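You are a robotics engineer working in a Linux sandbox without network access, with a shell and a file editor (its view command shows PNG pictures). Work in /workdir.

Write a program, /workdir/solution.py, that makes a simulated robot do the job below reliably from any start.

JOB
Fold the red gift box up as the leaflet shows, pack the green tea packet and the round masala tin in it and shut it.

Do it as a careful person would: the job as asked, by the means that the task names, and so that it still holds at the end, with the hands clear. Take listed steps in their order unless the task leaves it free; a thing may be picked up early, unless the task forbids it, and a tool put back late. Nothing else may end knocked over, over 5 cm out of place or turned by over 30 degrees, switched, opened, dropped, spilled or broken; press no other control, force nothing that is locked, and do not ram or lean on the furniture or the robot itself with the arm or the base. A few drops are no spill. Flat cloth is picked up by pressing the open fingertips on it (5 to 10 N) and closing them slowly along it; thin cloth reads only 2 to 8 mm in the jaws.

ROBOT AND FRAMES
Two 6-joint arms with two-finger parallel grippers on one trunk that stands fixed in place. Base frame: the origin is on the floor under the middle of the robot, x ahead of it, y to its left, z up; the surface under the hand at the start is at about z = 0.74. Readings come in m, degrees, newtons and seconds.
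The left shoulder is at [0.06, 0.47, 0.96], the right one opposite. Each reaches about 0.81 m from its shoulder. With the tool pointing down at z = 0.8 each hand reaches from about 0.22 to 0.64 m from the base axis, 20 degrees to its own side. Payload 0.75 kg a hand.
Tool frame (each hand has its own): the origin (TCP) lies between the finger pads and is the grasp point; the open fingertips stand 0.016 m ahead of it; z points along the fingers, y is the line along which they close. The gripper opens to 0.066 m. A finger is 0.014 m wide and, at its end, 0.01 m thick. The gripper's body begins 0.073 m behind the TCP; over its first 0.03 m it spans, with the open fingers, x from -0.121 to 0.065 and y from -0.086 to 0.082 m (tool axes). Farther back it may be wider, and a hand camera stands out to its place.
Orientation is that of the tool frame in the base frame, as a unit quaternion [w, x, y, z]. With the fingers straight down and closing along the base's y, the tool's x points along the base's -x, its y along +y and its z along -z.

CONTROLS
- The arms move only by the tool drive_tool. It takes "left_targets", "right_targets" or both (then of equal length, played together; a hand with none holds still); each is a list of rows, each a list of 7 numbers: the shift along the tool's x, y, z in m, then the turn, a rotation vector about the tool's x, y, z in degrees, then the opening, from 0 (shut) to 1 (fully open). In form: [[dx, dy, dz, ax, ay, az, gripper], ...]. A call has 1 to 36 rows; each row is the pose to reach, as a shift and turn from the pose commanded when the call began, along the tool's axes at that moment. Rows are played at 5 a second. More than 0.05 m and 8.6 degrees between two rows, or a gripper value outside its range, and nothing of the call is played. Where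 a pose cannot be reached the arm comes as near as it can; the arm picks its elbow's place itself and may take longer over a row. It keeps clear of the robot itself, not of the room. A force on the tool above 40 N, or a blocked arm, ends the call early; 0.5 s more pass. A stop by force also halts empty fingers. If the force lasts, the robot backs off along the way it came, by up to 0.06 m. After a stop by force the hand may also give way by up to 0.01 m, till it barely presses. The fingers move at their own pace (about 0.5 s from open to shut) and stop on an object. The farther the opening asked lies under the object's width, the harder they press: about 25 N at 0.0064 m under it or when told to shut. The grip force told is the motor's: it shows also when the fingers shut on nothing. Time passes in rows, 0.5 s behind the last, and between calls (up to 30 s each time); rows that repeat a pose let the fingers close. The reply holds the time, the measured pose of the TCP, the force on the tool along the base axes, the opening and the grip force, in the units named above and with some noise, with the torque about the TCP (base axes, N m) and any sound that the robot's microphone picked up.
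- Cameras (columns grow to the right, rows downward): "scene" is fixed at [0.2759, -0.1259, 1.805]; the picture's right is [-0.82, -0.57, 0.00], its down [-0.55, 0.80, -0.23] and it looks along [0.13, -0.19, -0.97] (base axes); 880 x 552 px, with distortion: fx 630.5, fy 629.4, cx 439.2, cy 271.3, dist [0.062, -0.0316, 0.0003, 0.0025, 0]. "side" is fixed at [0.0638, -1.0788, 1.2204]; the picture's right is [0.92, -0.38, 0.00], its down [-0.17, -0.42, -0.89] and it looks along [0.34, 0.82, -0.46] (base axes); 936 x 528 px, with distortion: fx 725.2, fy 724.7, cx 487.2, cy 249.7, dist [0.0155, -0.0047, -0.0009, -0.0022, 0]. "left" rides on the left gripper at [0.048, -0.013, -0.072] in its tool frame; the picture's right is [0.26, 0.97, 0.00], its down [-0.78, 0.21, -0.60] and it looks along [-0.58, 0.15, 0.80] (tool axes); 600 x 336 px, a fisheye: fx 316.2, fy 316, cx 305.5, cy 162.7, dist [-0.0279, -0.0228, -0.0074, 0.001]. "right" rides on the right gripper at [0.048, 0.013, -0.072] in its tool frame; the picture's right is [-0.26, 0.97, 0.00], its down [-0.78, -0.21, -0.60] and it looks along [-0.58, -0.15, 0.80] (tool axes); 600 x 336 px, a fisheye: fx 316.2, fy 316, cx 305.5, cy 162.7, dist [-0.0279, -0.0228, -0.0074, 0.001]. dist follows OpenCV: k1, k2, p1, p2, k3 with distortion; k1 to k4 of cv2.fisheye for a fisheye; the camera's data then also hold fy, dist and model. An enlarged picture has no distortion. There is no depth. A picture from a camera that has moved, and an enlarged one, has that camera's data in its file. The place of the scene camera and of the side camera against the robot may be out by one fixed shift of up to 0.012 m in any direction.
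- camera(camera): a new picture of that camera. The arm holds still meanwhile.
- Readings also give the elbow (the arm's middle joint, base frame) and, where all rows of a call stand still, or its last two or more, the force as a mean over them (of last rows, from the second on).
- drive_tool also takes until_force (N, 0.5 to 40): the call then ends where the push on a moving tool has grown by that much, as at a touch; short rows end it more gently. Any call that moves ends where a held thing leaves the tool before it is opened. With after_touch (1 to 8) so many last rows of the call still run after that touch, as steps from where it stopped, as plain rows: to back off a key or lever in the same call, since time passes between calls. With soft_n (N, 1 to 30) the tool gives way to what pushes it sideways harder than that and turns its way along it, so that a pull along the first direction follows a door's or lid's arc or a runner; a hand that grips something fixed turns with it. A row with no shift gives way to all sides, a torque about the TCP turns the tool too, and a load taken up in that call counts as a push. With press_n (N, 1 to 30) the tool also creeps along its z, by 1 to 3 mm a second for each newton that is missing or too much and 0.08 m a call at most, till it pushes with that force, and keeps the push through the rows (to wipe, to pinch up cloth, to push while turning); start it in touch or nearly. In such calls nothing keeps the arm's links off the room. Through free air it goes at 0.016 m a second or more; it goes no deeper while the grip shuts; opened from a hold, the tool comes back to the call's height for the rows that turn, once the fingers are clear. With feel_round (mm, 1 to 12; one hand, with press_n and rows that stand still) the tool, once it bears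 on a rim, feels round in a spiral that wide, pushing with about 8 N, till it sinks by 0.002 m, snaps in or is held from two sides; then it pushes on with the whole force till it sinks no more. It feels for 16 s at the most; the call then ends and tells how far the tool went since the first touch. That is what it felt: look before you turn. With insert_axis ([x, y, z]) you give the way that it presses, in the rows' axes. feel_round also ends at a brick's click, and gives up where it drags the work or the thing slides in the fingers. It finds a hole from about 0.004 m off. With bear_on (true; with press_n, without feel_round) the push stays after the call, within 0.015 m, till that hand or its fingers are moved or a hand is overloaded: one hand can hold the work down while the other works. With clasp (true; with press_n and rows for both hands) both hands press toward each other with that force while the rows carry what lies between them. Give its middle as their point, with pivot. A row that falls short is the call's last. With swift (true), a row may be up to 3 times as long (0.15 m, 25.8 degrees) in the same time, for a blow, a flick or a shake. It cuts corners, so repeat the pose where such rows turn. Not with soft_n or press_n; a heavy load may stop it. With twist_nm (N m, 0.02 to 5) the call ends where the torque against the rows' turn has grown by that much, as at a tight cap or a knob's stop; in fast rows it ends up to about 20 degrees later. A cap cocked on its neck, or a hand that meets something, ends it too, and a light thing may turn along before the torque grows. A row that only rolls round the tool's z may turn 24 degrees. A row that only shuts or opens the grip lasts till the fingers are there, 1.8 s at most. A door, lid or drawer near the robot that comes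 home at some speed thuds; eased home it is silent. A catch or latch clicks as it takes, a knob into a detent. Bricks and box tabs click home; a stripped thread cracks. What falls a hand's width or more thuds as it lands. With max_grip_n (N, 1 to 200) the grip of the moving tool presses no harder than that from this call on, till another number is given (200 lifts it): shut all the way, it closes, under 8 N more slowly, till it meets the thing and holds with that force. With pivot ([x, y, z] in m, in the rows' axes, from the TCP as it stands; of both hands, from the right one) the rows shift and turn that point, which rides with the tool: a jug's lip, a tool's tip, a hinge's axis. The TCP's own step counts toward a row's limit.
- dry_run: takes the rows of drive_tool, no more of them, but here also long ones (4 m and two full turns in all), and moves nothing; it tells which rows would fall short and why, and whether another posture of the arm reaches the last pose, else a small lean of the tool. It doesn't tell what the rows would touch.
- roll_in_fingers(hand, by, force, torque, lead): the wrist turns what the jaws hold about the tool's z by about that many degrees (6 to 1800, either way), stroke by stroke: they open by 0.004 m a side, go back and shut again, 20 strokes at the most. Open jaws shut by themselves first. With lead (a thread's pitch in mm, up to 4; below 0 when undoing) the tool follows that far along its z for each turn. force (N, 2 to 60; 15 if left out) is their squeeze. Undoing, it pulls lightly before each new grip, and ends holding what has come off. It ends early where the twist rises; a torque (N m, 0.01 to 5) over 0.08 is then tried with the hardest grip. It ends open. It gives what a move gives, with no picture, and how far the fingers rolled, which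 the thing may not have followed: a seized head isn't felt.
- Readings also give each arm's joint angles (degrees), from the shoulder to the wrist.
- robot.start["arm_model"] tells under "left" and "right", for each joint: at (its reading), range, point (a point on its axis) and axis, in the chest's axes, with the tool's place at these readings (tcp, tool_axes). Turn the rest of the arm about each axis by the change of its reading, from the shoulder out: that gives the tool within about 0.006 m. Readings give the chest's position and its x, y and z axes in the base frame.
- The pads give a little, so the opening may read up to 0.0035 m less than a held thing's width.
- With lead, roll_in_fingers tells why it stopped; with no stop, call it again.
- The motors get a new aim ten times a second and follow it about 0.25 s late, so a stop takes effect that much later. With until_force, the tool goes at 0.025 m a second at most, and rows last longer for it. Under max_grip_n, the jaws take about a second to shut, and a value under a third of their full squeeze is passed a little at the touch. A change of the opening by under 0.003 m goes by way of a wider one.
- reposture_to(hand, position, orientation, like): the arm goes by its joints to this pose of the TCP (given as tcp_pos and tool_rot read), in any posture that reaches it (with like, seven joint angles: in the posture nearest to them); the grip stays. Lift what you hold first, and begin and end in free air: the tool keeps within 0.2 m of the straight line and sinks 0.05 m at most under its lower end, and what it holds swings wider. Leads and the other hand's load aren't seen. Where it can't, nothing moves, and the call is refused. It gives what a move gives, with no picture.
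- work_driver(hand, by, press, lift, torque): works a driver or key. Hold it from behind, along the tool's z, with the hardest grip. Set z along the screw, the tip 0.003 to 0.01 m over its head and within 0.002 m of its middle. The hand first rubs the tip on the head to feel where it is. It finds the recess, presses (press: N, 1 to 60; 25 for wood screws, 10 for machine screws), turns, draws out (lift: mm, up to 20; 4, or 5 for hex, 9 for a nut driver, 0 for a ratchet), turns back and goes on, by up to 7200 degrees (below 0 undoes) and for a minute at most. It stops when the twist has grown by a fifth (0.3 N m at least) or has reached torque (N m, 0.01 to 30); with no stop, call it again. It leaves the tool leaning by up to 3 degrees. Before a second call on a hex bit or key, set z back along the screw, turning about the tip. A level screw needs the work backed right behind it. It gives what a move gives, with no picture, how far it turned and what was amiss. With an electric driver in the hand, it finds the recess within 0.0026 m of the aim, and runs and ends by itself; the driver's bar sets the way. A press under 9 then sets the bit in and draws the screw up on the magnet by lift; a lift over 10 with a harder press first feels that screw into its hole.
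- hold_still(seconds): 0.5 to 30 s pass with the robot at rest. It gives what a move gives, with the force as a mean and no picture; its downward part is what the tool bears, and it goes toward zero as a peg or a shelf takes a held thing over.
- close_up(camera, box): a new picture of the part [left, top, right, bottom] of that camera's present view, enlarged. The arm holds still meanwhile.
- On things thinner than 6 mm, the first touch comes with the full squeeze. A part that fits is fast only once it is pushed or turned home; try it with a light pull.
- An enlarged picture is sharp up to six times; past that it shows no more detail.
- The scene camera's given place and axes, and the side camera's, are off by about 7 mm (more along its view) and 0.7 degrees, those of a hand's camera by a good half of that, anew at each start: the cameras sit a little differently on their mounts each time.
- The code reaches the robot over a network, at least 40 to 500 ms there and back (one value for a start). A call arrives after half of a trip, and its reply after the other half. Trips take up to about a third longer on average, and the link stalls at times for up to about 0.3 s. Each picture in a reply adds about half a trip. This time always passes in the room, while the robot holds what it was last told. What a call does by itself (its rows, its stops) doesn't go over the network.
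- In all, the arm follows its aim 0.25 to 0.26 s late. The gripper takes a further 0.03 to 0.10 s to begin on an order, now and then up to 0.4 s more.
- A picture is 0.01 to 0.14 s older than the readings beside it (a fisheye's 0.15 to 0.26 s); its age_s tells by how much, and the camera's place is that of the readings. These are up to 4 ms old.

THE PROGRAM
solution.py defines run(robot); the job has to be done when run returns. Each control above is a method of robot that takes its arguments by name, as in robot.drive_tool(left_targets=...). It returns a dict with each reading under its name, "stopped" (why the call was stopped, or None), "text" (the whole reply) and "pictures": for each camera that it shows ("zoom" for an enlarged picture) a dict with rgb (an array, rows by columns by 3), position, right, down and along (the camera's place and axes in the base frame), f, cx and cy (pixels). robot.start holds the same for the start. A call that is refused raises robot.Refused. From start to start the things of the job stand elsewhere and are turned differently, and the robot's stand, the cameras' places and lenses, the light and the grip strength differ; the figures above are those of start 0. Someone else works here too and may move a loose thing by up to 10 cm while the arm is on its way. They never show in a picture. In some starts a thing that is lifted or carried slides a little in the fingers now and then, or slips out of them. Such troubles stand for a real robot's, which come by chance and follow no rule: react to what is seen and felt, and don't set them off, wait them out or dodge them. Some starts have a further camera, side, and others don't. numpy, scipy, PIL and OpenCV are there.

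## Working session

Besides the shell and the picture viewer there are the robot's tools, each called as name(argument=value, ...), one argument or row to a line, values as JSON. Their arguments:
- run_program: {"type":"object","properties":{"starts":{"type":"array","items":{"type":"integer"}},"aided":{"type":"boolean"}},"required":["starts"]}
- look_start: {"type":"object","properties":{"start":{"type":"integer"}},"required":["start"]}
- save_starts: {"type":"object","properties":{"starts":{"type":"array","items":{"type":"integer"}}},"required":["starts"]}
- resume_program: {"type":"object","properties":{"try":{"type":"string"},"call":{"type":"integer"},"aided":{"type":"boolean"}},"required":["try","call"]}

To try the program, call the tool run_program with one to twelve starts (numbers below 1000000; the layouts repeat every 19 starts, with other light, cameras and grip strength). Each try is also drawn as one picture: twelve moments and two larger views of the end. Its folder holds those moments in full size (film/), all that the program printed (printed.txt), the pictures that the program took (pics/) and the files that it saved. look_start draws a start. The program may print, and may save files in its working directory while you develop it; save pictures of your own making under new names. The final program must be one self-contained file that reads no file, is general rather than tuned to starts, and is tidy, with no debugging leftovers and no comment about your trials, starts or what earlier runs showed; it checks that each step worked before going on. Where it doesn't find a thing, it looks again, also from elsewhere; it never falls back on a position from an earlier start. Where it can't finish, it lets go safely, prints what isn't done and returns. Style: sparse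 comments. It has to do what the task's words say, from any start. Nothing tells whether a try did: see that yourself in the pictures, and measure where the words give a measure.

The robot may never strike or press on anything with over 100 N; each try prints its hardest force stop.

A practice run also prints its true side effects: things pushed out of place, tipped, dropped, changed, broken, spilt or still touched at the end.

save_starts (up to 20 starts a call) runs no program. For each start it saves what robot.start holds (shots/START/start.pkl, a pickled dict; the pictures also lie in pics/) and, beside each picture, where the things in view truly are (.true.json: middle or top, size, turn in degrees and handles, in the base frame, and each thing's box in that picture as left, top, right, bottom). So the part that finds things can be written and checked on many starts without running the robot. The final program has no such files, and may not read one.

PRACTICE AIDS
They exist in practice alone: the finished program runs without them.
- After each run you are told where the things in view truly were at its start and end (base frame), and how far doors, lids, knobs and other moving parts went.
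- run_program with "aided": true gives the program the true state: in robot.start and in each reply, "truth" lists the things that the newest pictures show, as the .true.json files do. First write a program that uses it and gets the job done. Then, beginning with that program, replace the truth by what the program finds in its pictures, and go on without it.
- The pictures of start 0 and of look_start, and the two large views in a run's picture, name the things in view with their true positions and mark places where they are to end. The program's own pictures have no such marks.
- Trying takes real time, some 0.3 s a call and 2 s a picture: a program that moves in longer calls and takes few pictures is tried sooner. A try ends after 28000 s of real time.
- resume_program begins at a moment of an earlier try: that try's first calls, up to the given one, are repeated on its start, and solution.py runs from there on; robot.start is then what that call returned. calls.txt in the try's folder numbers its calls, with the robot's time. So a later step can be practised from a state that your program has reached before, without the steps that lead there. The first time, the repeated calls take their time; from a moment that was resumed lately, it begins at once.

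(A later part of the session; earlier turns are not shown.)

```bash
cd /workdir; cat src/d_paths.py
```

```text
# Waypoints are (place in mm, orientation, opening in mm, push in N) in the box's frame. s = 1 is its right side.

def raised(point, mm):
    return (point[0] + mm * Z, *point[1:3], 0)


def backed(point, mm):
    return (point[0] - mm * point[1][:, 2], *point[1:3], 0)


def opened(point, *openings):
    return [(*point[:2], g, point[3]) for g in openings]


def pushed(point, *pushes):
    return [(*point[:3], n) for n in pushes]


class Flap:
    """A flat flap to raise: one fingertip pins the card behind its crease, the other hooks its edge, and the tool leans."""

    def __init__(self, hinge, out, length, tool_x, lean=48):
        self.hinge, self.out, self.length, self.lean = V(*hinge, 2), out, length, lean
        self.axis, self.R = np.cross(out, Z), aimed(-Z, tool_x)

    def pose(self, inset, lean, width, push=0, up=0, grip=None):
        S = rot(self.axis, lean)
        return (self.hinge - self.out * (inset + 10) + S @ self.out * (width / 2 + 10) + up * Z, S @ self.R, width if grip is None else grip, push)

    def path(self):
        return [self.pose(5, 0, 66, up=45)] + [self.pose(5, lean, 66 - lean / 3) for lean in np.linspace(0, self.lean + 1, 5)] + [self.pose(12, self.lean, 54)]


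END = {"front": -1, "back": 1}


def ear_flaps(wall, s):
    return [Flap((s * 83.3, END[wall] * 79), s * X, 52, sign * END[wall] * Y) for sign in (-1, 1)]


def inner_flap(s):
    return Flap((s * 148.7, 0), s * X, 56.6, Y, 38)


def on_ear(wall, s, angle, ear, opening=0, push=0, skew=30, sign=1):
    t = V(0, END[wall] * cosd(angle), sind(angle))
    e = cosd(ear) * s * X + sind(ear) * END[wall] * np.cross(X, t)
    return (V(s * 83.3, END[wall] * 56, 1) + 33 * t + 29 * e, aimed(-cosd(skew) * e - sind(skew) * t, -sign * t), opening, push)


def ear_grip(wall, s, ear, skew=30, sign=1):
    """Pinches a lifted ear of a wall that lies flat."""
    held = on_ear(wall, s, 0, 56, 0, 0, skew, sign)
    R, across = held[1], V(-s * sind(56), 0, cosd(56))
    p = V(s * (83.3 + 40 * cosd(ear)), END[wall] * (89 + skew / 5), 1 + 40 * sind(ear)) + 10 * R[:, 2]
    entry = (p + 5 * across, R, 28, 0)
    shut = [(p + off * across, R, g, 0) for off, g in ((2, 20), (1, 12), (1, 0), (2, 0), (3, 0))]
    return {"enter": [backed(entry, 42), entry],
            "hold": shut + pushed(held, 2, 2) + opened(held, 6, 6, 0, 0, 0),
            "leave": opened(held, 0, 14, 28) + [entry, backed(entry, 42)]}


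def ear_grips(wall, s, ear):
    return [ear_grip(wall, s, ear, skew, sign) for skew in (0, 30, -20) for sign in (1, -1)]


def end_wall_path(wall, s, angle, ear):
    """By its ear the wall is bent well past upright, since it springs back."""
    turns = V(0, 15, 30, 60, 80, 95, 115, 134, 142, 146)
    ears = V(56, 52, 45, 25, 5, -5, -12, -20, -26, -28)
    entry, free = on_ear(wall, s, angle, ear, 30), on_ear(wall, s, 86, 0)
    grip = ear_grip(wall, s, ear) if angle < 20 else {"enter": [backed(entry, 42), entry], "hold": opened(entry, 20, 10, 0, 0, 0)}
    return {"enter": grip["enter"],
            "shut": grip["hold"],
            "bend": [on_ear(wall, s, a, e, 0, 1 if a < 140 else 4) for a, e in zip(turns, ears) if a > angle + 5],
            "ease": [on_ear(wall, s, a, e) for a, e in ((134, -20), (115, -12), (95, -5))] + [free],
            "leave": opened(free, 20, 36, 36) + [backed(opened(free, 36)[0], 50)]}


def back_ear_path(s, start=-4):
    """Shut fingers sweep the ear inward, leaning so that the hand keeps off both the lid and the side."""
    t = V(0, cosd(84), sind(84))

    def behind(ear, tilt, bearing, height, r=42):
        R = aimed(-V(s * sind(tilt) * cosd(bearing), -sind(tilt) * sind(bearing), cosd(tilt)), -Z)
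        tips = V((-7, -10, 0), (-7, 10, 0), (7, -10, 0), (7, 10, 0)) @ R.T
        e, n = cosd(ear) * s * X + sind(ear) * np.cross(X, t), sind(ear) * s * X - cosd(ear) * np.cross(X, t)
        return (V(s * 83.3, 56, 1) + r * e + height * t + n * (1 - (tips @ n).min()), R, 0, 0)

    sweep = ((0, 55, 6, 17, 40), (20, 54, 8, 17, 40), (38, 52, 10, 18, 40), (55, 48, 12, 18, 40), (72, 43, 15, 19, 40),
             (90, 42, 19, 19, 40), (115, 45, 22, 18, 41), (137, 49, 22, 16, 43), (144, 50, 22, 15, 44), (152, 51, 22, 15, 45))
    ease = [behind(*w) for w in ((120, 45, 22, 14), (100, 41, 20, 12), (85, 40, 17, 11), (60, 42, 10, 11))]
    start = np.clip(start - 7, -24, -18)
    return {"enter": [backed(behind(start, 55, 5, 20), 45), behind(start, 55, 5, 16)],
            "bend": [behind(*w) for w in sweep],
            "ease": ease,
            "leave": [backed(ease[-1], 85)]}


def front_ear_path(s, start=-4):
    def pinch(ear, wall=85, opening=0):
        t = V(0, -cosd(wall), sind(wall))
        e = cosd(ear) * s * X + sind(ear) * np.cross(t, X)
        return (V(s * 83.3, -56, 1) + 38 * e + 30 * t, aimed(-t, e), opening, 0)

    entry = pinch(start, 86, 30)
    return {"enter": [backed(entry, 42), entry],
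            "shut": opened(entry, 15, 0, 0, 0),
            "bend": [pinch(a) for a in np.linspace(start, 152, 11)[1:]],
            "ease": [pinch(130), pinch(110), pinch(95, 86), pinch(88, 88), pinch(88, 88)],
            "leave": opened(pinch(88, 88), 8, 16, 24, 24) + [backed(pinch(88, 88, 24), 42)]}


def by_side(s, x, z, lean=0, opening=0, push=0, y=-12):
    w = V(-s * sind(lean), 0, -cosd(lean))
    return (V(s * x, y, z), aimed(w, Y), opening, push * w)


def by_corner(s, x, z, lean=35, inward=0, down=0):
    """The inner corner of the shut fingertips is at x, z."""
    return (*by_side(s, x + 10 * cosd(lean), z - 10 * sind(lean), lean)[:3], V(-s * inward, 0, -down))


def side_edge(outer, bend):
    return V(86, 1) + sum(r * V(cosd(a), sind(a)) for r, a in ((57.9, outer), (4.8, outer + 0.2 * bend), (56.6, outer + bend)))


def raise_side_path(s, outer=0, bend=22):
    """Shut fingers push the side's free edge up."""
    def under(outer, bend, off=1):
        a, (x, z) = max(outer + bend, 65), side_edge(outer, bend)
        depth = min(14, (z - 11) / sind(a))
        return by_corner(s, x - depth * cosd(a) + off, z - depth * sind(a), 25)

    arc = [under(outer + 3, bend + 8)] + [under(a, bend + 12) for a in np.linspace(outer, 70, 7)[1:]]
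    return {"enter": [raised(under(outer, bend, 18), 50), under(outer, bend, 12)],
            "raise": [under(outer, bend)] + arc,
            "leave": [under(55, bend + 6), by_corner(s, 195, 90, 25)]}


def break_rim_path(s, outer=28, bend=24):
    """The fingers pinch the inner wall as deep as the rim, so that only the crease beyond the rim can bend."""
    def pinch(outer, a, opening=0, short=0):
        return by_side(s, *(V(86, 1) + 57.9 * V(cosd(outer), sind(outer)) + short * V(cosd(a), sind(a))), 90 - a, opening)

    entry, loose, rest = pinch(outer, max(outer + bend, 50), 30, 8), pinch(38, 50, 7), pinch(48, 112)
    return {"enter": [backed(entry, 66), entry, (*loose[:2], 14, 0), loose],
            "bend": opened(loose, 0, 0, 0, 0) + [pinch(*w) for w in ((30, 75), (23, 100), (20, 112))],
            "raise": [pinch(*w) for w in ((40, 116), (60, 118), (72, 119), (82, 119))],
            "leave": [pinch(64, 116), rest] + opened(rest, 8, 16, 28, 28) + [backed(*opened(rest, 28), 72)]}


def prop_path(s, offset=20):
    """Shut fingers nudge the lid from behind, since the back wall stands straighter when it has come from inside."""
    behind, upright = (by_side(s, 116, 126, 32, y=y) for y in (78 + offset, 59))
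    return {"enter": [backed(behind, 45), behind], "push": [upright] * 3 + [behind], "leave": [backed(behind, 60)]}


def roll_side_path(s, outer=48, bend=68):
    """One finger rolls the inner wall over while the other backs the outer wall; then both squeeze."""
    def inner(x, z, lean, opening=66):
        return by_side(s, x + opening / 2 * cosd(lean), z - opening / 2 * sind(lean), lean, opening)

    def between(x, z, lean, outer=88.5):
        return inner(x, z, lean, (outer - x) / cosd(lean))

    over = ((62, 66, 28, 102), (58, 65, 28, 93), (52, 63, 28), (48, 50, 14), (50, 35, 0), (53, 22, 0, 88), (58, 14, 0, 88), (64, 11, 0, 87), (68, 11, 0, 87))
    x = max(side_edge(outer, bend)[0], 50 + 58 * cosd(outer)) + 24
    return {"enter": [inner(x, 125, 28)],
            "roll": [inner(x + 2, 84, 28), inner(x - 6, 70, 28), inner(102, 68, 28), inner(82, 69, 28), inner(62, 67, 28)] + [between(*w) for w in over],
            "squeeze": [by_side(s, 83.6 - max(g - 7, 0) / 2, 11, 0, g) for g in (14, 10, 6, 0, 0, 0, 0, 0)],
            "leave": opened(by_side(s, 83.6, 12), 12, 24, 24) + [by_side(s, 83.6, 82, 0, 24)]}


def press_side_path(s):
    top = by_side(s, 83.6, 60, y=-5)
    return {"enter": [raised(top, 24), raised(top, 6)],
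            "press": pushed(top, 0, 0, 6, 6, 12, 12, 18, 18, 24, 24, 24),
            "leave": [*pushed(top, 12, 0), raised(top, 30)]}


def pin_path(s, tilt=40, bearing=0, sign=1):
    """Open fingertips press the flat side wall on the board."""
    back = V(s * cosd(bearing), -sind(bearing), 0)
    point = (V(s * 116, bearing / 3, 2 + 7 * sind(tilt)), aimed(-back * sind(tilt) - Z * cosd(tilt), sign * back), 66, 0)
    return {"enter": [raised(backed(point, 40), 20), raised(point, 8)],
            "hold": pushed(point, 0, 0, 7, 14, 14),
            "leave": [point, raised(point, 15), raised(backed(point, 50), 30)]}


def clamp_path(s, tilt=50, sign=1):
    """The fingers pinch the front wall from the side and press it on the board."""
    point = (V(s * 30, -57, 42.5), aimed(V(-s * sind(tilt), 0, -cosd(tilt)), sign * s * X), 30, 0)
    return {"enter": [raised(point, 45), point],
            "hold": opened(point, 15, 0, 0, 0, 0) + [(*point[:2], 0, n) for n in (5, 10, 10)],
            "leave": opened(point, 0, 15, 30, 30) + [raised(point, 45)]}


def holds(s, angles):
    """Ways for a hand to hold the box from side s."""
    if angles.get(("outer", s), 0) < 10:
        return [pin_path(s), pin_path(s, 25, 30, -1)]
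    return [clamp_path(s, *lean) for lean in (((50, 1), (0, -1)) if angles.get(("wing", s), 0) > 30 else ((50, 1), (43, 1), (36, -1)))]


def lifted_ears(angles):
    return [(wall, s) for wall in END for s in (1, -1) if angles.get(wall, 0) < 20 < angles.get((wall + " ear", s), 0)]


def has_handle(angles):
    return angles.get("front", 0) > 50 or bool(lifted_ears(angles))


def handle_paths(angles, back):
    """Holds to slide the box by: its front wall, a lifted ear, or else the flat card, with the tool leaning back."""
    if angles.get("front", 0) > 50:
        S = rot(X, 90 - angles["front"])
        points = [(V(s * 28, -56, 1) + S @ V(0, 0, 37), S @ aimed(V(-s * sind(tilt), 0, -cosd(tilt)), sign * X), 30, 0)
                  for tilt in (0, 28) for s in (1, -1) for sign in (1, -1)]
        points = [p for p in points if all(gap_to(gripper(30)[4:], (dots(angles) - p[0] - up * Z) @ p[1]).min() > 3 for up in (0, 25, 50))]
        return [{"enter": [raised(p, 50), p], "hold": opened(p, 15, 0, 0, 0, 0), "leave": opened(p, 0, 15, 30, 30) + [raised(p, 50)]} for p in points]
    if has_handle(angles):
        return [path for wall, s in lifted_ears(angles) for path in ear_grips(wall, s, angles[wall + " ear", s])]
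    back = unit(back * (1, 1, 0))
    points = [(V(x, y, 2 + 7 * sind(lean)), aimed(-back * sind(lean) - Z * cosd(lean), back), 0, 0)
              for lean in (20, 38) for x, y in ((0, 20), (115, 0), (-115, 0), (0, 170), (175, 0), (-175, 0))]
    return [{"enter": [raised(p, 45), raised(p, 7)], "hold": pushed(p, 0, 6, 12, 12), "leave": [*pushed(p, 5, 0), raised(p, 40)]} for p in points]


def lid_offset(angles, height):
    """How far the open lid lies behind the back crease at this height."""
    back = angles["back"]
    return 58 * cosd(back) + (height - 58) * cosd(back + angles.get("lid", 0))


def wing_path(s, offset=0):
    z = V(-s * sind(60), 0, -cosd(60))

    def sweep(wing, brace=None):
        y = 56 + offset
        c = V(s * (81.2 + 38 * cosd(wing)), y - 38 * sind(wing), 112) + V(s * sind(wing), cosd(wing), 0) * (1 + 5 * abs(cosd(wing)))
        opening = 50 if brace is None else y + brace - c[1] - 5
        return (c + (5 + opening / 2) * Y, aimed(z, -Z), opening, 0)

    return {"enter": [backed(sweep(-20), 40), sweep(-20)],
            "bend": [sweep(w) for w in range(0, 111, 11)] + [sweep(122, 10), sweep(135, 4), sweep(146, 1), sweep(158, 1), sweep(158, 1)],
            "ease": [sweep(135, 4), sweep(110), sweep(90), sweep(75)],
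            "leave": [backed(sweep(75), 50)]}


def upright(angle):
    return V(0, cosd(angle), sind(angle))


def tuck_crease(back, lid):
    return V(0, 56, 1) + 58 * upright(back) + 109 * upright(back + lid)


def tuck_path(sign, back=90, lid=0, start=0):
    def pinch(tuck, opening=0, push=0):
        t = upright(back + lid + tuck)
        return (tuck_crease(back, lid) + 30 * t, aimed(-t, sign * X), opening, -push * upright(back + lid))

    rest = pinch(48, 26)
    return {"enter": [backed(pinch(start, 30), 45), pinch(start, 30)],
            "shut": opened(pinch(start), 15, 0, 0, 0) + [pinch(start, 0, 4)],
            "bend": [pinch(a, 0, 4) for a in np.linspace(start, 88, 10)[1:]],
            "ease": [pinch(a, 0, 2) for a in (78, 68, 58, 48)],
            "leave": opened(rest, 8, 20, 26) + [backed(rest, 45)]}


def shut_path(sign, back=90, lid=0, tuck=47):
    """One finger lies on the lid and the other keeps the tuck bent, till the tuck is inside the front wall."""
    def fold(tuck, r, gap):
        a = back + lid
        c, m = tuck_crease(back, lid), upright(a + 90)
        finger = c + r * upright(a + tuck) + upright(a + tuck - 90)
        opening = (finger - c) @ m + 1 + gap
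        return (finger - m * opening / 2, aimed(-upright(a), sign * X), opening, 0)

    def carry(turn, lean, opening, r):
        a = max(90 + turn, back + lid)
        c = tuck_crease(back, a - back) - r * upright(a) + upright(a - 90)
        return (c + upright(a - lean + 90) * opening / 2, aimed(-upright(a - lean), sign * X), opening, 0)

    down = ((0, 0, 31, 10), (10, 7, 31, 14), (20, 14, 31, 18), (26, 15, 27.5, 21), (32, 16, 24, 24), (38, 17, 24, 25), (48, 19, 24, 26), (58, 21, 24, 27), (70, 23, 24, 28))
    flat = ((72, 38, 28, 27), (74, 56, 42, 26), (76, 76, 62, 25), (83, 83, 62, 25), (90, 90, 62, 25))
    end = carry(*flat[-1])
    return {"enter": [backed(fold(tuck, 40, 12), 35), backed(fold(tuck, 40, 12), 5)],
            "fold": [fold(a, r, gap) for a, r, gap in ((60, 37, 12), (75, 34, 12), (90, 32, 12), (100, 31, 10)) if a > tuck],
            "carry": [carry(*w) for w in down],
            "press": [carry(*w) for w in flat] + pushed(end, 5, 5),
            "leave": [end, raised(end, 60)]}


def pick_path(name, turn, lean):
    """In the thing's frame. The tool's x points along turn and its body leans the other way."""
    ahead = V(cosd(turn), sind(turn), 0)
    point = (ahead * (-16 if name == TEA else 0) + (3 + 7 * sind(lean)) * Z, aimed(ahead * sind(lean) - Z * cosd(lean), ahead), 66, 0)
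    return {"enter": [raised(point, 60), raised(point, 20), point], "leave": [raised(point, 20), raised(point, 80)]}


def rake_path(extent, length, lean):
    """In a frame whose x points away from the arm: the fingers go down beyond a thing and draw it nearer."""
    R = aimed(X * sind(lean) - Z * cosd(lean), X)
    start, end, free = ((V(extent + x, 0, 4 + 7 * sind(lean)), R, 24, 0) for x in (28, 12 - length, 26 - length))
    return {"enter": [raised(start, 50), start], "pull": [end], "leave": [free, raised(free, 50)]}


LEAN = {TIN: 20, TEA: 12}


def berth(name, s):
    """Where a thing is set down in the box when the tin goes to side s: its middle and yaw."""
    return V(-23 * s, 4, 90) if name == TEA else V(14 * s, 16, 0)


def pack_path(name, middle):
    lean, opening = LEAN[name], 59 if name == TEA else 63
    point = (V(middle[0], middle[1] - 16 * (name == TEA), 6 + 7 * sind(lean)), aimed(Y * sind(lean) - Z * cosd(lean), Y), opening, 0)
    return {"enter": [raised(point, 85), raised(point, 20), point], "leave": [raised(point, 20), raised(point, 85)]}


def nudge_path(s, x, y):
    """Shut fingers push the tin from x to side s of the box."""
    R = aimed(Y * sind(LEAN[TIN]) - Z * cosd(LEAN[TIN]), Y)
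    start, end, free = ((V(s * (u - 38), y, 10), R, 0, 0) for u in (s * x - 9, 42, 34))
    return {"enter": [raised(start, 75), start], "push": [end, end], "leave": [free, raised(free, 75)]}


def key_poses(path):
    """A thinned list of a path's waypoints that still bounds it."""
    legs = list(path.values()) if isinstance(path, dict) else [path]
    keys = legs[0][:1]
    for point, last in ((point, point is leg[-1]) for leg in legs for point in leg):
        apart, turned = (6, 2) if last else (28, 9)
        if all(np.linalg.norm(point[0] - k[0]) > apart or np.trace(point[1] @ k[1].T) < 1 + 2 * cosd(turned) for k in keys):
            keys.append(point)
    return keys
```

```bash
cd /workdir; cat src/h_job.py
```

```text
WORK = V(0.39, -0.14)
WALL_PLACES = {"front": (0.38, -0.14, -60), "back": (0.35, -0.15, -104)}


def side_options(s, outers, bends, share):
    return [{("outer", s): outer, ("rim", s): share * bend, ("inner", s): (1 - share) * bend} for outer in outers for bend in bends]


def side_paths(s):
    return [inner_flap(s).path(), back_ear_path(s), front_ear_path(s), raise_side_path(s), break_rim_path(s), roll_side_path(s), prop_path(s)]


class Job(Worker):
    """Each step tells True if its work is done; else it makes one move toward that and looks at the outcome."""

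    def __init__(self, robot):
        super().__init__(robot)
        self.breaks = {1: 0, -1: 0}

    def get_ready(self, hand):
        if hand in self.calibrated:
            return True
        if self.room.board is None:
            view = self.eyes.view("scene", self.eyes.scene)
            self.room.board = find_board(view, red_middle(view))
            for name, arm in self.arm.items():
                self.body.repose(name, arm.aim)
        self.calibrate(hand)

    def clear_place(self):
        for name in THINGS:
            if name not in self.room.things and not self.carrying:
                self.find_thing(name)
        near = [name for name, at in self.room.things.items() if np.linalg.norm(at[:2] - WORK) < 0.225]
        if not near and not self.carrying:
            return True
        self.set_aside(near[0] if near else None)

    def lift_flap(self, flaps, angle, *outcome):
        flap, = self.reach("right", Flap.path, [(flap,) for flap in flaps])
        self.expect(*outcome)
        arm, length = self.arm["right"], flap.length
        inset, lean, push = min(9, (66 - length * cosd(angle)) / 2 + 1.5), -2.2 if angle < 7 else -0.6, 19
        self.go("right", [flap.pose(inset, lean, 66, up=9)], 0.02)
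        self.body.settle("right")
        self.go("right", [flap.pose(inset, lean, 66, n, up) for n, up in ((0, 2), (push / 3, 0.5), (push, 0), (push, 0))], 0.004)
        # The tool rocks till the pinning finger bears enough of a load that the squeeze can't make slip.
        for k in range(8):
            pinned = k > 0 and (lean > -1 or arm.torque @ place(self.at)[1] @ flap.axis < 0.15)
            if pinned and (arm.force[2] > 18.5 or push >= 30):
                break
            lean, push = lean + 0.25 * (not pinned), min(push + 0.7 * (21.5 - arm.force[2]) * (k > 0), 30)
            self.go("right", [flap.pose(inset, lean, 66, push)])
        self.go("right", [flap.pose(inset, lean, 66, push, 0, length * cosd(angle) + inset - 10)] * 4, limit=10)
        inset = np.clip(1000 * arm.width + 1 - length * cosd(angle), 0, 14)

        a = np.arange(angle, 90)
        x, z = inset + 10 + length * cosd(a), length * sind(a) - 1
        up = z[0] * cosd(lean) - x[0] * sind(lean)
        leans, widths, rows = np.degrees(np.arctan2(z, x) - np.arcsin(up / np.hypot(x, z))), np.sqrt(x * x + z * z - up * up) - 10, []
        # The edge creeps off the fingertip, so the lift is brisk.
        for lean in np.linspace(lean, flap.lean, 8)[1:]:
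            width = np.interp(lean, leans, widths)
            rows.append(flap.pose(inset, lean, width, np.interp(lean, (8, 40), (0.9 * push, 14.5)), 0, max(width - 11, 0)))
        self.body.move(turn=8, right=self.world(rows))
        self.wait(1.5)
        free = [flap.pose(inset, lean, *w) for w in ((width, 5), (width / 2 + 33, 5), (66, 5), (66, 0, 5), (66, 0, 10))]
        self.go("right", free + [backed(free[-1], 20), backed(free[-1], 40)], limit=200)

    def lift_ear(self, wall, s):
        ear = wall + " ear", s
        self.lift_flap(ear_flaps(wall, s), self.angle(ear), {ear: 25}, between(ear, 0, 60))
        self.look(focus=(90 * s, 70 * END[wall], 15))

    def wall_teams(self, wall, angles):
        """The sides from which the wall can be raised, whether their ears are lifted yet, and the paths that each takes."""
        angle, ears = angles.get(wall, 0), {s: angles.get((wall + " ear", s), 0) for s in ((1, -1) if wall == "front" else (1,))}
        sides = [s for s in ears if ears[s] > max(6, ears.get(-s, 0)) and angle < 20] or list(ears)
        lifted = [angle >= 20 or ears[s] > 22 for s in sides]
        return sides, lifted, [[("right", [end_wall_path(wall, s, angle, ears[s] if up else 32)])]
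                               + [("right", [flap.path() for flap in ear_flaps(wall, s)])] * (not up) for s, up in zip(sides, lifted)]

    def make_handle(self):
        """Pressing on the flat blank doesn't turn it, so an ear is lifted by which it can be taken to the next work."""
        if has_handle(self.angles):
            return True
        ears, choices = [("front", 1), ("back", 1), ("front", -1)], []
        for wall, s in [(wall, s) for wall, s in ears if self.angle((wall + " ear", s)) > 6] or ears:
            team = [("right", [flap.path() for flap in ear_flaps(wall, s)]), ("right", ear_grips(wall, s, 30))]
            choices += [(cost, wall, s, station, team) for cost, station, _ in good_stations(self.room, self.at, self.angles, [team], None)[:1]]
        for _, wall, s, station, team in sorted(choices, key=lambda choice: choice[0]):
            lifted = {(wall + " ear", s): 30}
            try:
                plan_station(self.room, station, lifted, self.wall_teams("front", lifted)[2], WALL_PLACES["front"])
            except NoRoom:
                continue
            self.bring([team])
            return self.lift_ear(wall, s)
        raise NoRoom("no ear is in reach")

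    def raise_wall(self, wall):
        """A lifted ear serves as the handle."""
        angle = self.angle(wall)
        if angle > 80:
            return True
        sides, lifted, teams = self.wall_teams(wall, self.angles)
        k = self.bring(teams, WALL_PLACES[wall])
        s = sides[k]
        if not lifted[k]:
            return self.lift_ear(wall, s)
        ear = wall + " ear", s
        path = self.enter("right", end_wall_path, (wall, s, angle, self.angle(ear)))
        self.expect({wall: 85, ear: 0}, between(wall, 0, 100, 2), between(ear, -24, 60, 4))
        self.go("right", path["shut"], 0.004)
        self.body.move(turn=5, right=self.world(path["bend"]))
        self.wait(6)
        self.go("right", path["ease"] + path["leave"])
        self.look(focus=(60 * s, 50 * END[wall], 30))

    def bend(self, s):
        return self.angle(("rim", s)) + self.angle(("inner", s))

    def to_side(self, s, stage):
        """A place for this stage of a side, and if there is one for the stages that follow it. The left hand holds the box."""
        paths, near = side_paths(s)[stage:3 if stage < 3 and s > 0 else None], (0.37, -0.14, -98) if s > 0 else (0.39, -0.14, 85)
        team = [("right", [paths[0]]), ("left", holds(-s, self.angles))]
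        if self.holding and (self.held_from == s or team_margin(self.room, team[:1], self.at[None], self.angles)[0] < 0.5):
            self.let_go()
            self.look()
        if not self.holding:
            try:
                self.bring([team + [("right", [path]) for path in paths[1:]]], near)
            except NoRoom:
                self.bring([team], near)
        if stage:
            self.hold("left", -s)

    def crease_side(self, s):
        bend = self.bend(s)
        if bend > 17:
            return True
        self.let_go()
        self.to_side(s, 0)
        self.lift_flap([inner_flap(s)], bend, {("rim", s): 2, ("inner", s): 17}, side_options(s, [0], range(0, 49, 3), 0.1))
        self.look(focus=(150 * s, 0, 10))

    def fold_ear(self, wall, s):
        ear = wall + " ear", s
        if self.angle(ear) > 79:
            return True
        self.to_side(s, 1 if wall == "back" else 2)
        path = self.enter("right", back_ear_path if wall == "back" else front_ear_path, (s, self.angle(ear) - 4), step=0.015)
        self.expect({ear: 87}, between(wall, 68, 100, 2), between(ear, -9, 111))
        self.go("right", path.get("shut", []) + path["bend"], 0.008)
        self.wait(5)
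        self.go("right", path["ease"] + path["leave"], 0.015)
        self.look(focus=(70 * s, 0, 30))

    def raise_side(self, s):
        self.to_side(s, 3)
        bend = self.bend(s)
        path = self.enter("right", raise_side_path, (s, self.angle(("outer", s)), bend))
        self.body.settle("right")
        self.expect({("outer", s): 42}, side_options(s, range(0, 71, 6), bend + V(-6, 0, 6, 12, 20, 30), 0.1))
        self.go("right", path["raise"], 0.008)
        self.wait(2)
        self.go("right", path["leave"], 0.015)

    def break_rim(self, s):
        self.to_side(s, 4)
        path = self.enter("right", break_rim_path, (s, self.angle(("outer", s)), self.bend(s)))
        self.body.settle("right")
        self.expect({("outer", s): 47, ("rim", s): 45, ("inner", s): 22}, side_options(s, range(20, 71, 5), range(20, 110, 8), 0.65))
        for leg in ("bend", "raise"):
            self.go("right", path[leg], 0.008)
            self.wait(3)
        self.go("right", path["leave"], 0.012)

    def prop_back(self, s):
        self.to_side(s, 5)
        path = self.enter("right", prop_path, (s, lid_offset(self.angles, 126)))
        self.expect({"back": 85}, between("back", 70, 96, 2))
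        self.go("right", path["push"], 0.003)
        self.go("right", path["leave"])

    def roll_over(self, s):
        self.to_side(s, 5)
        path, top = self.enter("right", roll_side_path, (s, self.angle(("outer", s)), self.bend(s))), press_side_path(s)
        options = side_options(s, range(36, 101, 8), range(40, 170, 12), 0.4) + side_options(s, (87, 90, 93), [180], 0.5)
        self.expect({(name, s): 90 for name in ("outer", "rim", "inner", "front ear", "back ear")}, options)
        self.go("right", path["roll"], 0.006)
        self.go("right", path["squeeze"], limit=22)
        self.go("right", path["leave"] + top["enter"][:1] * 3 + top["enter"][1:], 0.02, 200)
        self.body.settle("right", tol=0.001)
        self.go("right", top["press"], 0.003)
        self.go("right", top["leave"], 0.012)

    def roll_side(self, s):
        outer, bend = self.angle(("outer", s)), self.bend(s)
        if outer > 85 and bend > 165:
            return True
        if outer < 22:
            self.raise_side(s)
        elif self.breaks[s] < 1 + (bend < 55):
            self.break_rim(s)
            self.breaks[s] += 1
        else:
            if self.angle("back") < 83:
                self.prop_back(s)
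            self.roll_over(s)
            self.breaks[s] = 0
        self.look(focus=(85 * s, 0, 40))

    def grasps(self, name, leans):
        """Per hand that reaches the thing, its best way to pick it up: (hand, turn, lean, flip), the best first."""
        found, points = [], np.vstack([self.box_points()[::2], self.room.thing_points(name)])
        for hand in HANDS:
            ways = [(min(margin, 14) - 0.2 * abs(lean - leans[0]) - 4 * flip + 9 * (hand in self.calibrated), hand, turn, lean, flip)
                    for lean in leans for turn in range(0, 360, 30 if name == TIN else 180)
                    for flip, margin in enumerate(self.room.margin(hand, pick_path(name, turn, lean), self.room.things[name][None], points=points)[0]) if margin > 1]
            found += [max(ways)] if ways else []
        return [way[1:] for way in sorted(found, reverse=True)]

    def has(self, hand, name):
        return abs(1000 * self.arm[hand].width - (54.5 if name == TIN else 50.5)) < 5

    def pick(self, name, hand, turn, lean, flip):
        path, near = pick_path(name, turn, lean), self.room.things[name]
        self.travel_to(hand, path["enter"][0], flip, near)
        self.wait()
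        at, score = find_thing(self.eyes.view(hand), name, near, 42)
        at[2] = near[2] + (at[2] - near[2] + 90) % 180 - 90 if name == TEA else near[2]
        if score < 0.4:
            return self.find_thing(name)
        self.room.things[name] = at
        if distance(at, near) > 20:
            return
        self.go(hand, path["enter"][:2], 0.02, at=at)
        self.body.settle(hand, tol=0.001)
        self.go(hand, path["enter"][2:] * 2, 0.008, at=at)
        self.go(hand, opened(path["enter"][-1], 30, *[0] * 6), limit=16, at=at)
        del self.room.things[name]
        self.carrying[hand] = name, turn, lean
        self.go(hand, path["leave"], 0.015, at=at)
        self.check_load()

    def check_load(self):
        for hand, (name, _, _) in list(self.carrying.items()):
            if not self.has(hand, name):
                del self.carrying[hand]
                raise Trouble("the %s is not in the hand" % name)

    def set_down(self, hand, path, at=None):
        above, near, end = path["enter"]
        self.go(hand, [above, near], 0.012, at=at)
        self.body.settle(hand, tol=0.001)
        self.go(hand, [end, end], 0.005, at=at)
        del self.carrying[hand]
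        self.go(hand, [end] * 4 + path["leave"], 0.012, 200, at)

    def get_at(self, name):
        """Rakes a thing in that lies too far out, or else slides the box away from it."""
        at, points = self.room.things[name], np.vstack([self.box_points()[::2], self.room.thing_points(name)])
        hand = min(HANDS, key=lambda hand: np.linalg.norm((at - self.arm[hand].shoulder)[:2]))
        out = (at - self.arm[hand].shoulder)[:2]
        for aside in (0, 20, -20, 40, -40) if np.linalg.norm(out) > 0.57 else ():
            ground = V(*at[:2], np.degrees(np.arctan2(out[1], out[0])) + aside)
            length = np.clip(1000 * (np.linalg.norm(out) - 0.55) / cosd(aside), 35, 110)
            extent, end = to_local(ground, thing_corners(name, at))[:, 0].max(), to_world(ground, -length * X)
            for path in (rake_path(extent, length, lean) for lean in (30, 40, 50)):
                if self.room.off_board(end) < -28 and self.room.margin(hand, path, ground[None], points=points)[0, 0] > 1:
                    self.travel_to(hand, path["enter"][0], False, ground)
                    self.body.settle(hand, tol=0.0015)
                    self.go(hand, path["enter"] + path["pull"] + path["leave"], 0.008, at=ground)
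                    return self.find_thing(name)
        slide = self.plan([[]], self.at + 0.15 * unit((self.at - at) * (1, 1, 0)))[1]
        if slide is None:
            raise Trouble("no hand reaches the %s" % name)
        self.slide(*slide)

    def set_aside(self, name):
        """Lays the thing, or the one in a hand, on a free part of the board from where it can be packed."""
        if not self.carrying:
            grasps = self.grasps(name, (15, 0, 30, 40))
            if not grasps:
                return self.get_at(name)
            self.pick(name, *grasps[0])
        for hand, (name, turn, lean) in list(self.carrying.items()):
            grid = np.stack(np.meshgrid(np.arange(-375, 376, 30), np.arange(-165, 166, 33), 0), -1).reshape(-1, 3)
            spots, points = to_world(self.room.board, grid)[:, :2], np.vstack([self.box_points()[::3], self.room.thing_points()])
            free = cKDTree(points[:, :2]).query(spots)[0]
            sight = np.linspace(np.insert(spots, 2, BOARD_Z, 1), self.eyes.pose("scene")[0], 40, axis=1)[:, 1:]
            spots = np.array([(*spot, yaw) for spot in spots[(free > 0.072) & (self.room.open_air(sight) > 20)] for yaw in range(0, 360, 30)])
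            path, flip = pick_path(name, turn, lean), int(self.arm[hand].aim[4] < 0)
            margin = self.room.margin(hand, path, spots, points=points)[:, flip]
            box_at_work = [(*(WORK + 0.13 * V(cosd(a), sind(a))), z) for a in range(0, 360, 30) for z in (0.8, 0.89, 0.97)]
            points = np.vstack([box_at_work, self.room.thing_points()])
            later = np.max([self.room.margin(hand, pick_path(name, t, LEAN[name]), spots, points=points).max(-1) for t in (0, 180)], 0)
            margin = np.minimum(margin, later)
            if margin.max() < 2:
                raise Trouble("there is no free place for the %s" % name)
            spot = spots[(np.minimum(margin, 10) + 120 * np.minimum(np.linalg.norm(spots[:, :2] - WORK, axis=1), 0.42) - 99 * (margin < 2)).argmax()]
            self.travel_to(hand, path["enter"][0], flip, spot)
            self.check_load()
            self.set_down(hand, path, spot)
            self.room.things[name] = spot
            self.park(hand)
            self.check_things()

    def find_packed(self, name, views, near):
        at, score = max((find_thing(view, name, self.in_world(near), 54, 2) for view in views), key=lambda found: found[1])
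        if score > 0.35 and (np.abs(self.in_box(at)[:2]) < (62, 36)).all():
            self.packed[name] = self.in_box(at)
        else:
            self.packed.pop(name, None)

    def pack(self, name):
        if name in self.packed:
            return True
        self.let_go()
        s = -1 if TIN in self.packed and self.packed[TIN][0] < 0 else 1
        middle = berth(name, s)

        def team(hand):
            return [(hand, [path]) for path in [pack_path(name, middle)] + [nudge_path(s, *middle[:2])] * (name == TIN)]

        if self.carrying and team_margin(self.room, team(*self.carrying), self.at[None], self.angles)[0] < 0:
            return self.set_aside(name)
        if not self.carrying:
            if name not in self.room.things:
                self.find_thing(name)
                if (np.abs(self.in_box(self.room.things[name])[:2]) < (62, 36)).all():
                    self.packed[name] = self.in_box(self.room.things.pop(name))
                    return None
            hands = [grasp[0] for grasp in self.grasps(name, [LEAN[name]])]
            if not hands:
                return self.set_aside(name)
            hand = hands[self.bring([team(hand) for hand in hands])]
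            self.park(partner(hand))
            for grasp in self.grasps(name, [LEAN[name]]):
                if grasp[0] == hand:
                    self.pick(name, *grasp)
        for hand in list(self.carrying):
            self.reach(hand, pack_path, [(name, middle)])
            self.check_load()
            at, score = find_thing(self.eyes.view(hand), name, self.in_world(middle), 18, 88)
            slip = (self.in_box(at) - middle)[:2] * (score > 0.4)
            self.set_down(hand, pack_path(name, middle[:2] - slip * (0, 1)))
            self.find_packed(name, self.look(hand, (0, 0, 0)), middle)

    def make_room(self):
        """Pushes the tin to one side of the box, so that the packet can lie beside it."""
        if TEA in self.packed or TIN not in self.packed or abs(self.packed[TIN][0]) > 35:
            return True
        x, y, _ = self.packed[TIN]
        variant = -1 if x < 0 else 1, x, np.clip(y, -10, 18)
        hand = HANDS[self.bring([[(hand, [nudge_path(*variant)])] for hand in HANDS])]
        self.park(partner(hand))
        path = self.enter(hand, nudge_path, variant)
        self.go(hand, path["push"], 0.004)
        self.go(hand, path["leave"], 0.012)
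        self.find_packed(TIN, self.look(hand, (0, 0, 0)), V(40 * variant[0], y, 0))

    def fold_wing(self, s):
        wing = "wing", s
        if self.angle(wing) > 85:
            return True

        def sweep():
            return wing_path(s, lid_offset(self.angles, 112))

        self.let_go()
        hand = HANDS[self.bring([[(hand, [sweep()]), (partner(hand), holds(-s, self.angles))] for hand in HANDS])]
        self.hold(partner(hand), -s)
        path = self.enter(hand, sweep, step=0.015)
        self.expect({wing: 91}, between(wing, -9, 120))
        self.go(hand, path["bend"], 0.008)
        self.wait(5)
        self.go(hand, path["ease"] + path["leave"], 0.012)
        self.let_go()
        self.look(hand, (40 * s, 40, 100))

    def wings_in(self):
        return all(self.fold_wing(s) for s in (-1, 1))

    def lid_paths(self, *makes):
        return [[("right", [make(sign, self.angle("back"), self.angle("lid")) for sign in (1, -1)]) for make in makes]]

    def on_lid(self, make):
        return self.enter("right", lambda sign: make(sign, self.angle("back"), self.angle("lid"), self.angle("tuck")), (1,), (-1,))

    def fold_tuck(self):
        if self.angle("tuck") > 38:
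            return True
        self.park("left")
        self.bring(self.lid_paths(tuck_path, shut_path), (0.41, -0.14, -88))
        if not self.wings_in():
            return None
        path = self.on_lid(tuck_path)
        self.expect({"tuck": 47}, between("tuck", -6, 90))
        self.go("right", path["shut"] + path["bend"])
        self.wait(4)
        self.go("right", path["ease"] + path["leave"])
        self.look(focus=(0, 30, 110))

    def shut_lid(self):
        if self.angle("back") + self.angle("lid") > 176:
            return True
        if self.angle("lid") < 20 and not (self.wings_in() and self.fold_tuck()):
            return None
        self.bring(self.lid_paths(shut_path), (0.41, -0.14, -88), 0.5)
        path = self.on_lid(shut_path)
        self.expect({"lid": 90, "tuck": 90, "back": 90}, between("lid", -9, 96), between("tuck", 30, 130, 5))
        self.go("right", path["fold"], 0.005)
        self.body.settle("right", tol=0.0015)
        self.go("right", path["carry"], 0.012)
        self.go("right", path["press"], 0.012)
        self.wait(4)
        self.go("right", path["leave"], 0.01)
        self.look(focus=(0, 0, 50))

    def hands_off(self):
        for hand in sorted(set(HANDS) - set(self.carrying), key=lambda hand: hand in self.holding):
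            try:
                self.let_go() if hand in self.holding else self.withdraw(hand)
            except (Trouble, self.robot.Refused):
                self.holding.pop(hand, None)

    def achieve(self, step, *args, moves=10):
        """Repeats a step till its work is done. After trouble the hands let go and the box is looked at anew."""
        lost, reason = False, "it didn't come out right"
        for _ in range(moves):
            try:
                if lost and self.calibrated:
                    self.look("left" if "right" in self.carrying else "right")
                    self.check_load()
                lost = False
                if step(*args):
                    return
            except (Trouble, self.robot.Refused) as trouble:
                lost, reason = True, str(trouble)
                self.hands_off()
        raise Trouble(reason)

    def steps(self):
        return [
            ("finding the box and the things", self.get_ready, "right"),
            ("clearing a place", self.clear_place),
            ("laying the blank in reach", self.get_ready, "left"),
            ("lifting an ear", self.make_handle),
            ("the front wall", self.raise_wall, "front"),
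            ("the back wall", self.raise_wall, "back"),
            *[step for s in (1, -1) for step in (("creasing a side", self.crease_side, s), ("a back ear", self.fold_ear, "back", s), ("a front ear", self.fold_ear, "front", s))],
            ("the left side wall", self.roll_side, -1),
            ("the right side wall", self.roll_side, 1),
            ("packing the tin", self.pack, TIN),
            ("making room for the tea", self.make_room),
            ("packing the tea", self.pack, TEA),
            ("the left wing", self.fold_wing, -1),
            ("the right wing", self.fold_wing, 1),
            ("the tuck flap", self.fold_tuck),
            ("shutting the lid", self.shut_lid),
        ]

    def finish(self):
        self.hands_off()
        for move in [lambda: self.set_aside(None)] * bool(self.carrying) + [lambda: self.park("left"), lambda: self.park("right")]:
            try:
                move()
            except (Trouble, self.robot.Refused) as trouble:
                print("While clearing away:", trouble)

    def work(self, first=0):
        steps = self.steps()
        for k, (_, step, *args) in list(enumerate(steps))[first:]:
            try:
                self.achieve(step, *args)
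            except Trouble as trouble:
                print("Stopped: %s. Not done: %s." % (trouble, ", ".join(dict.fromkeys(step[0] for step in steps[k:]))))
                break
        self.finish()
```

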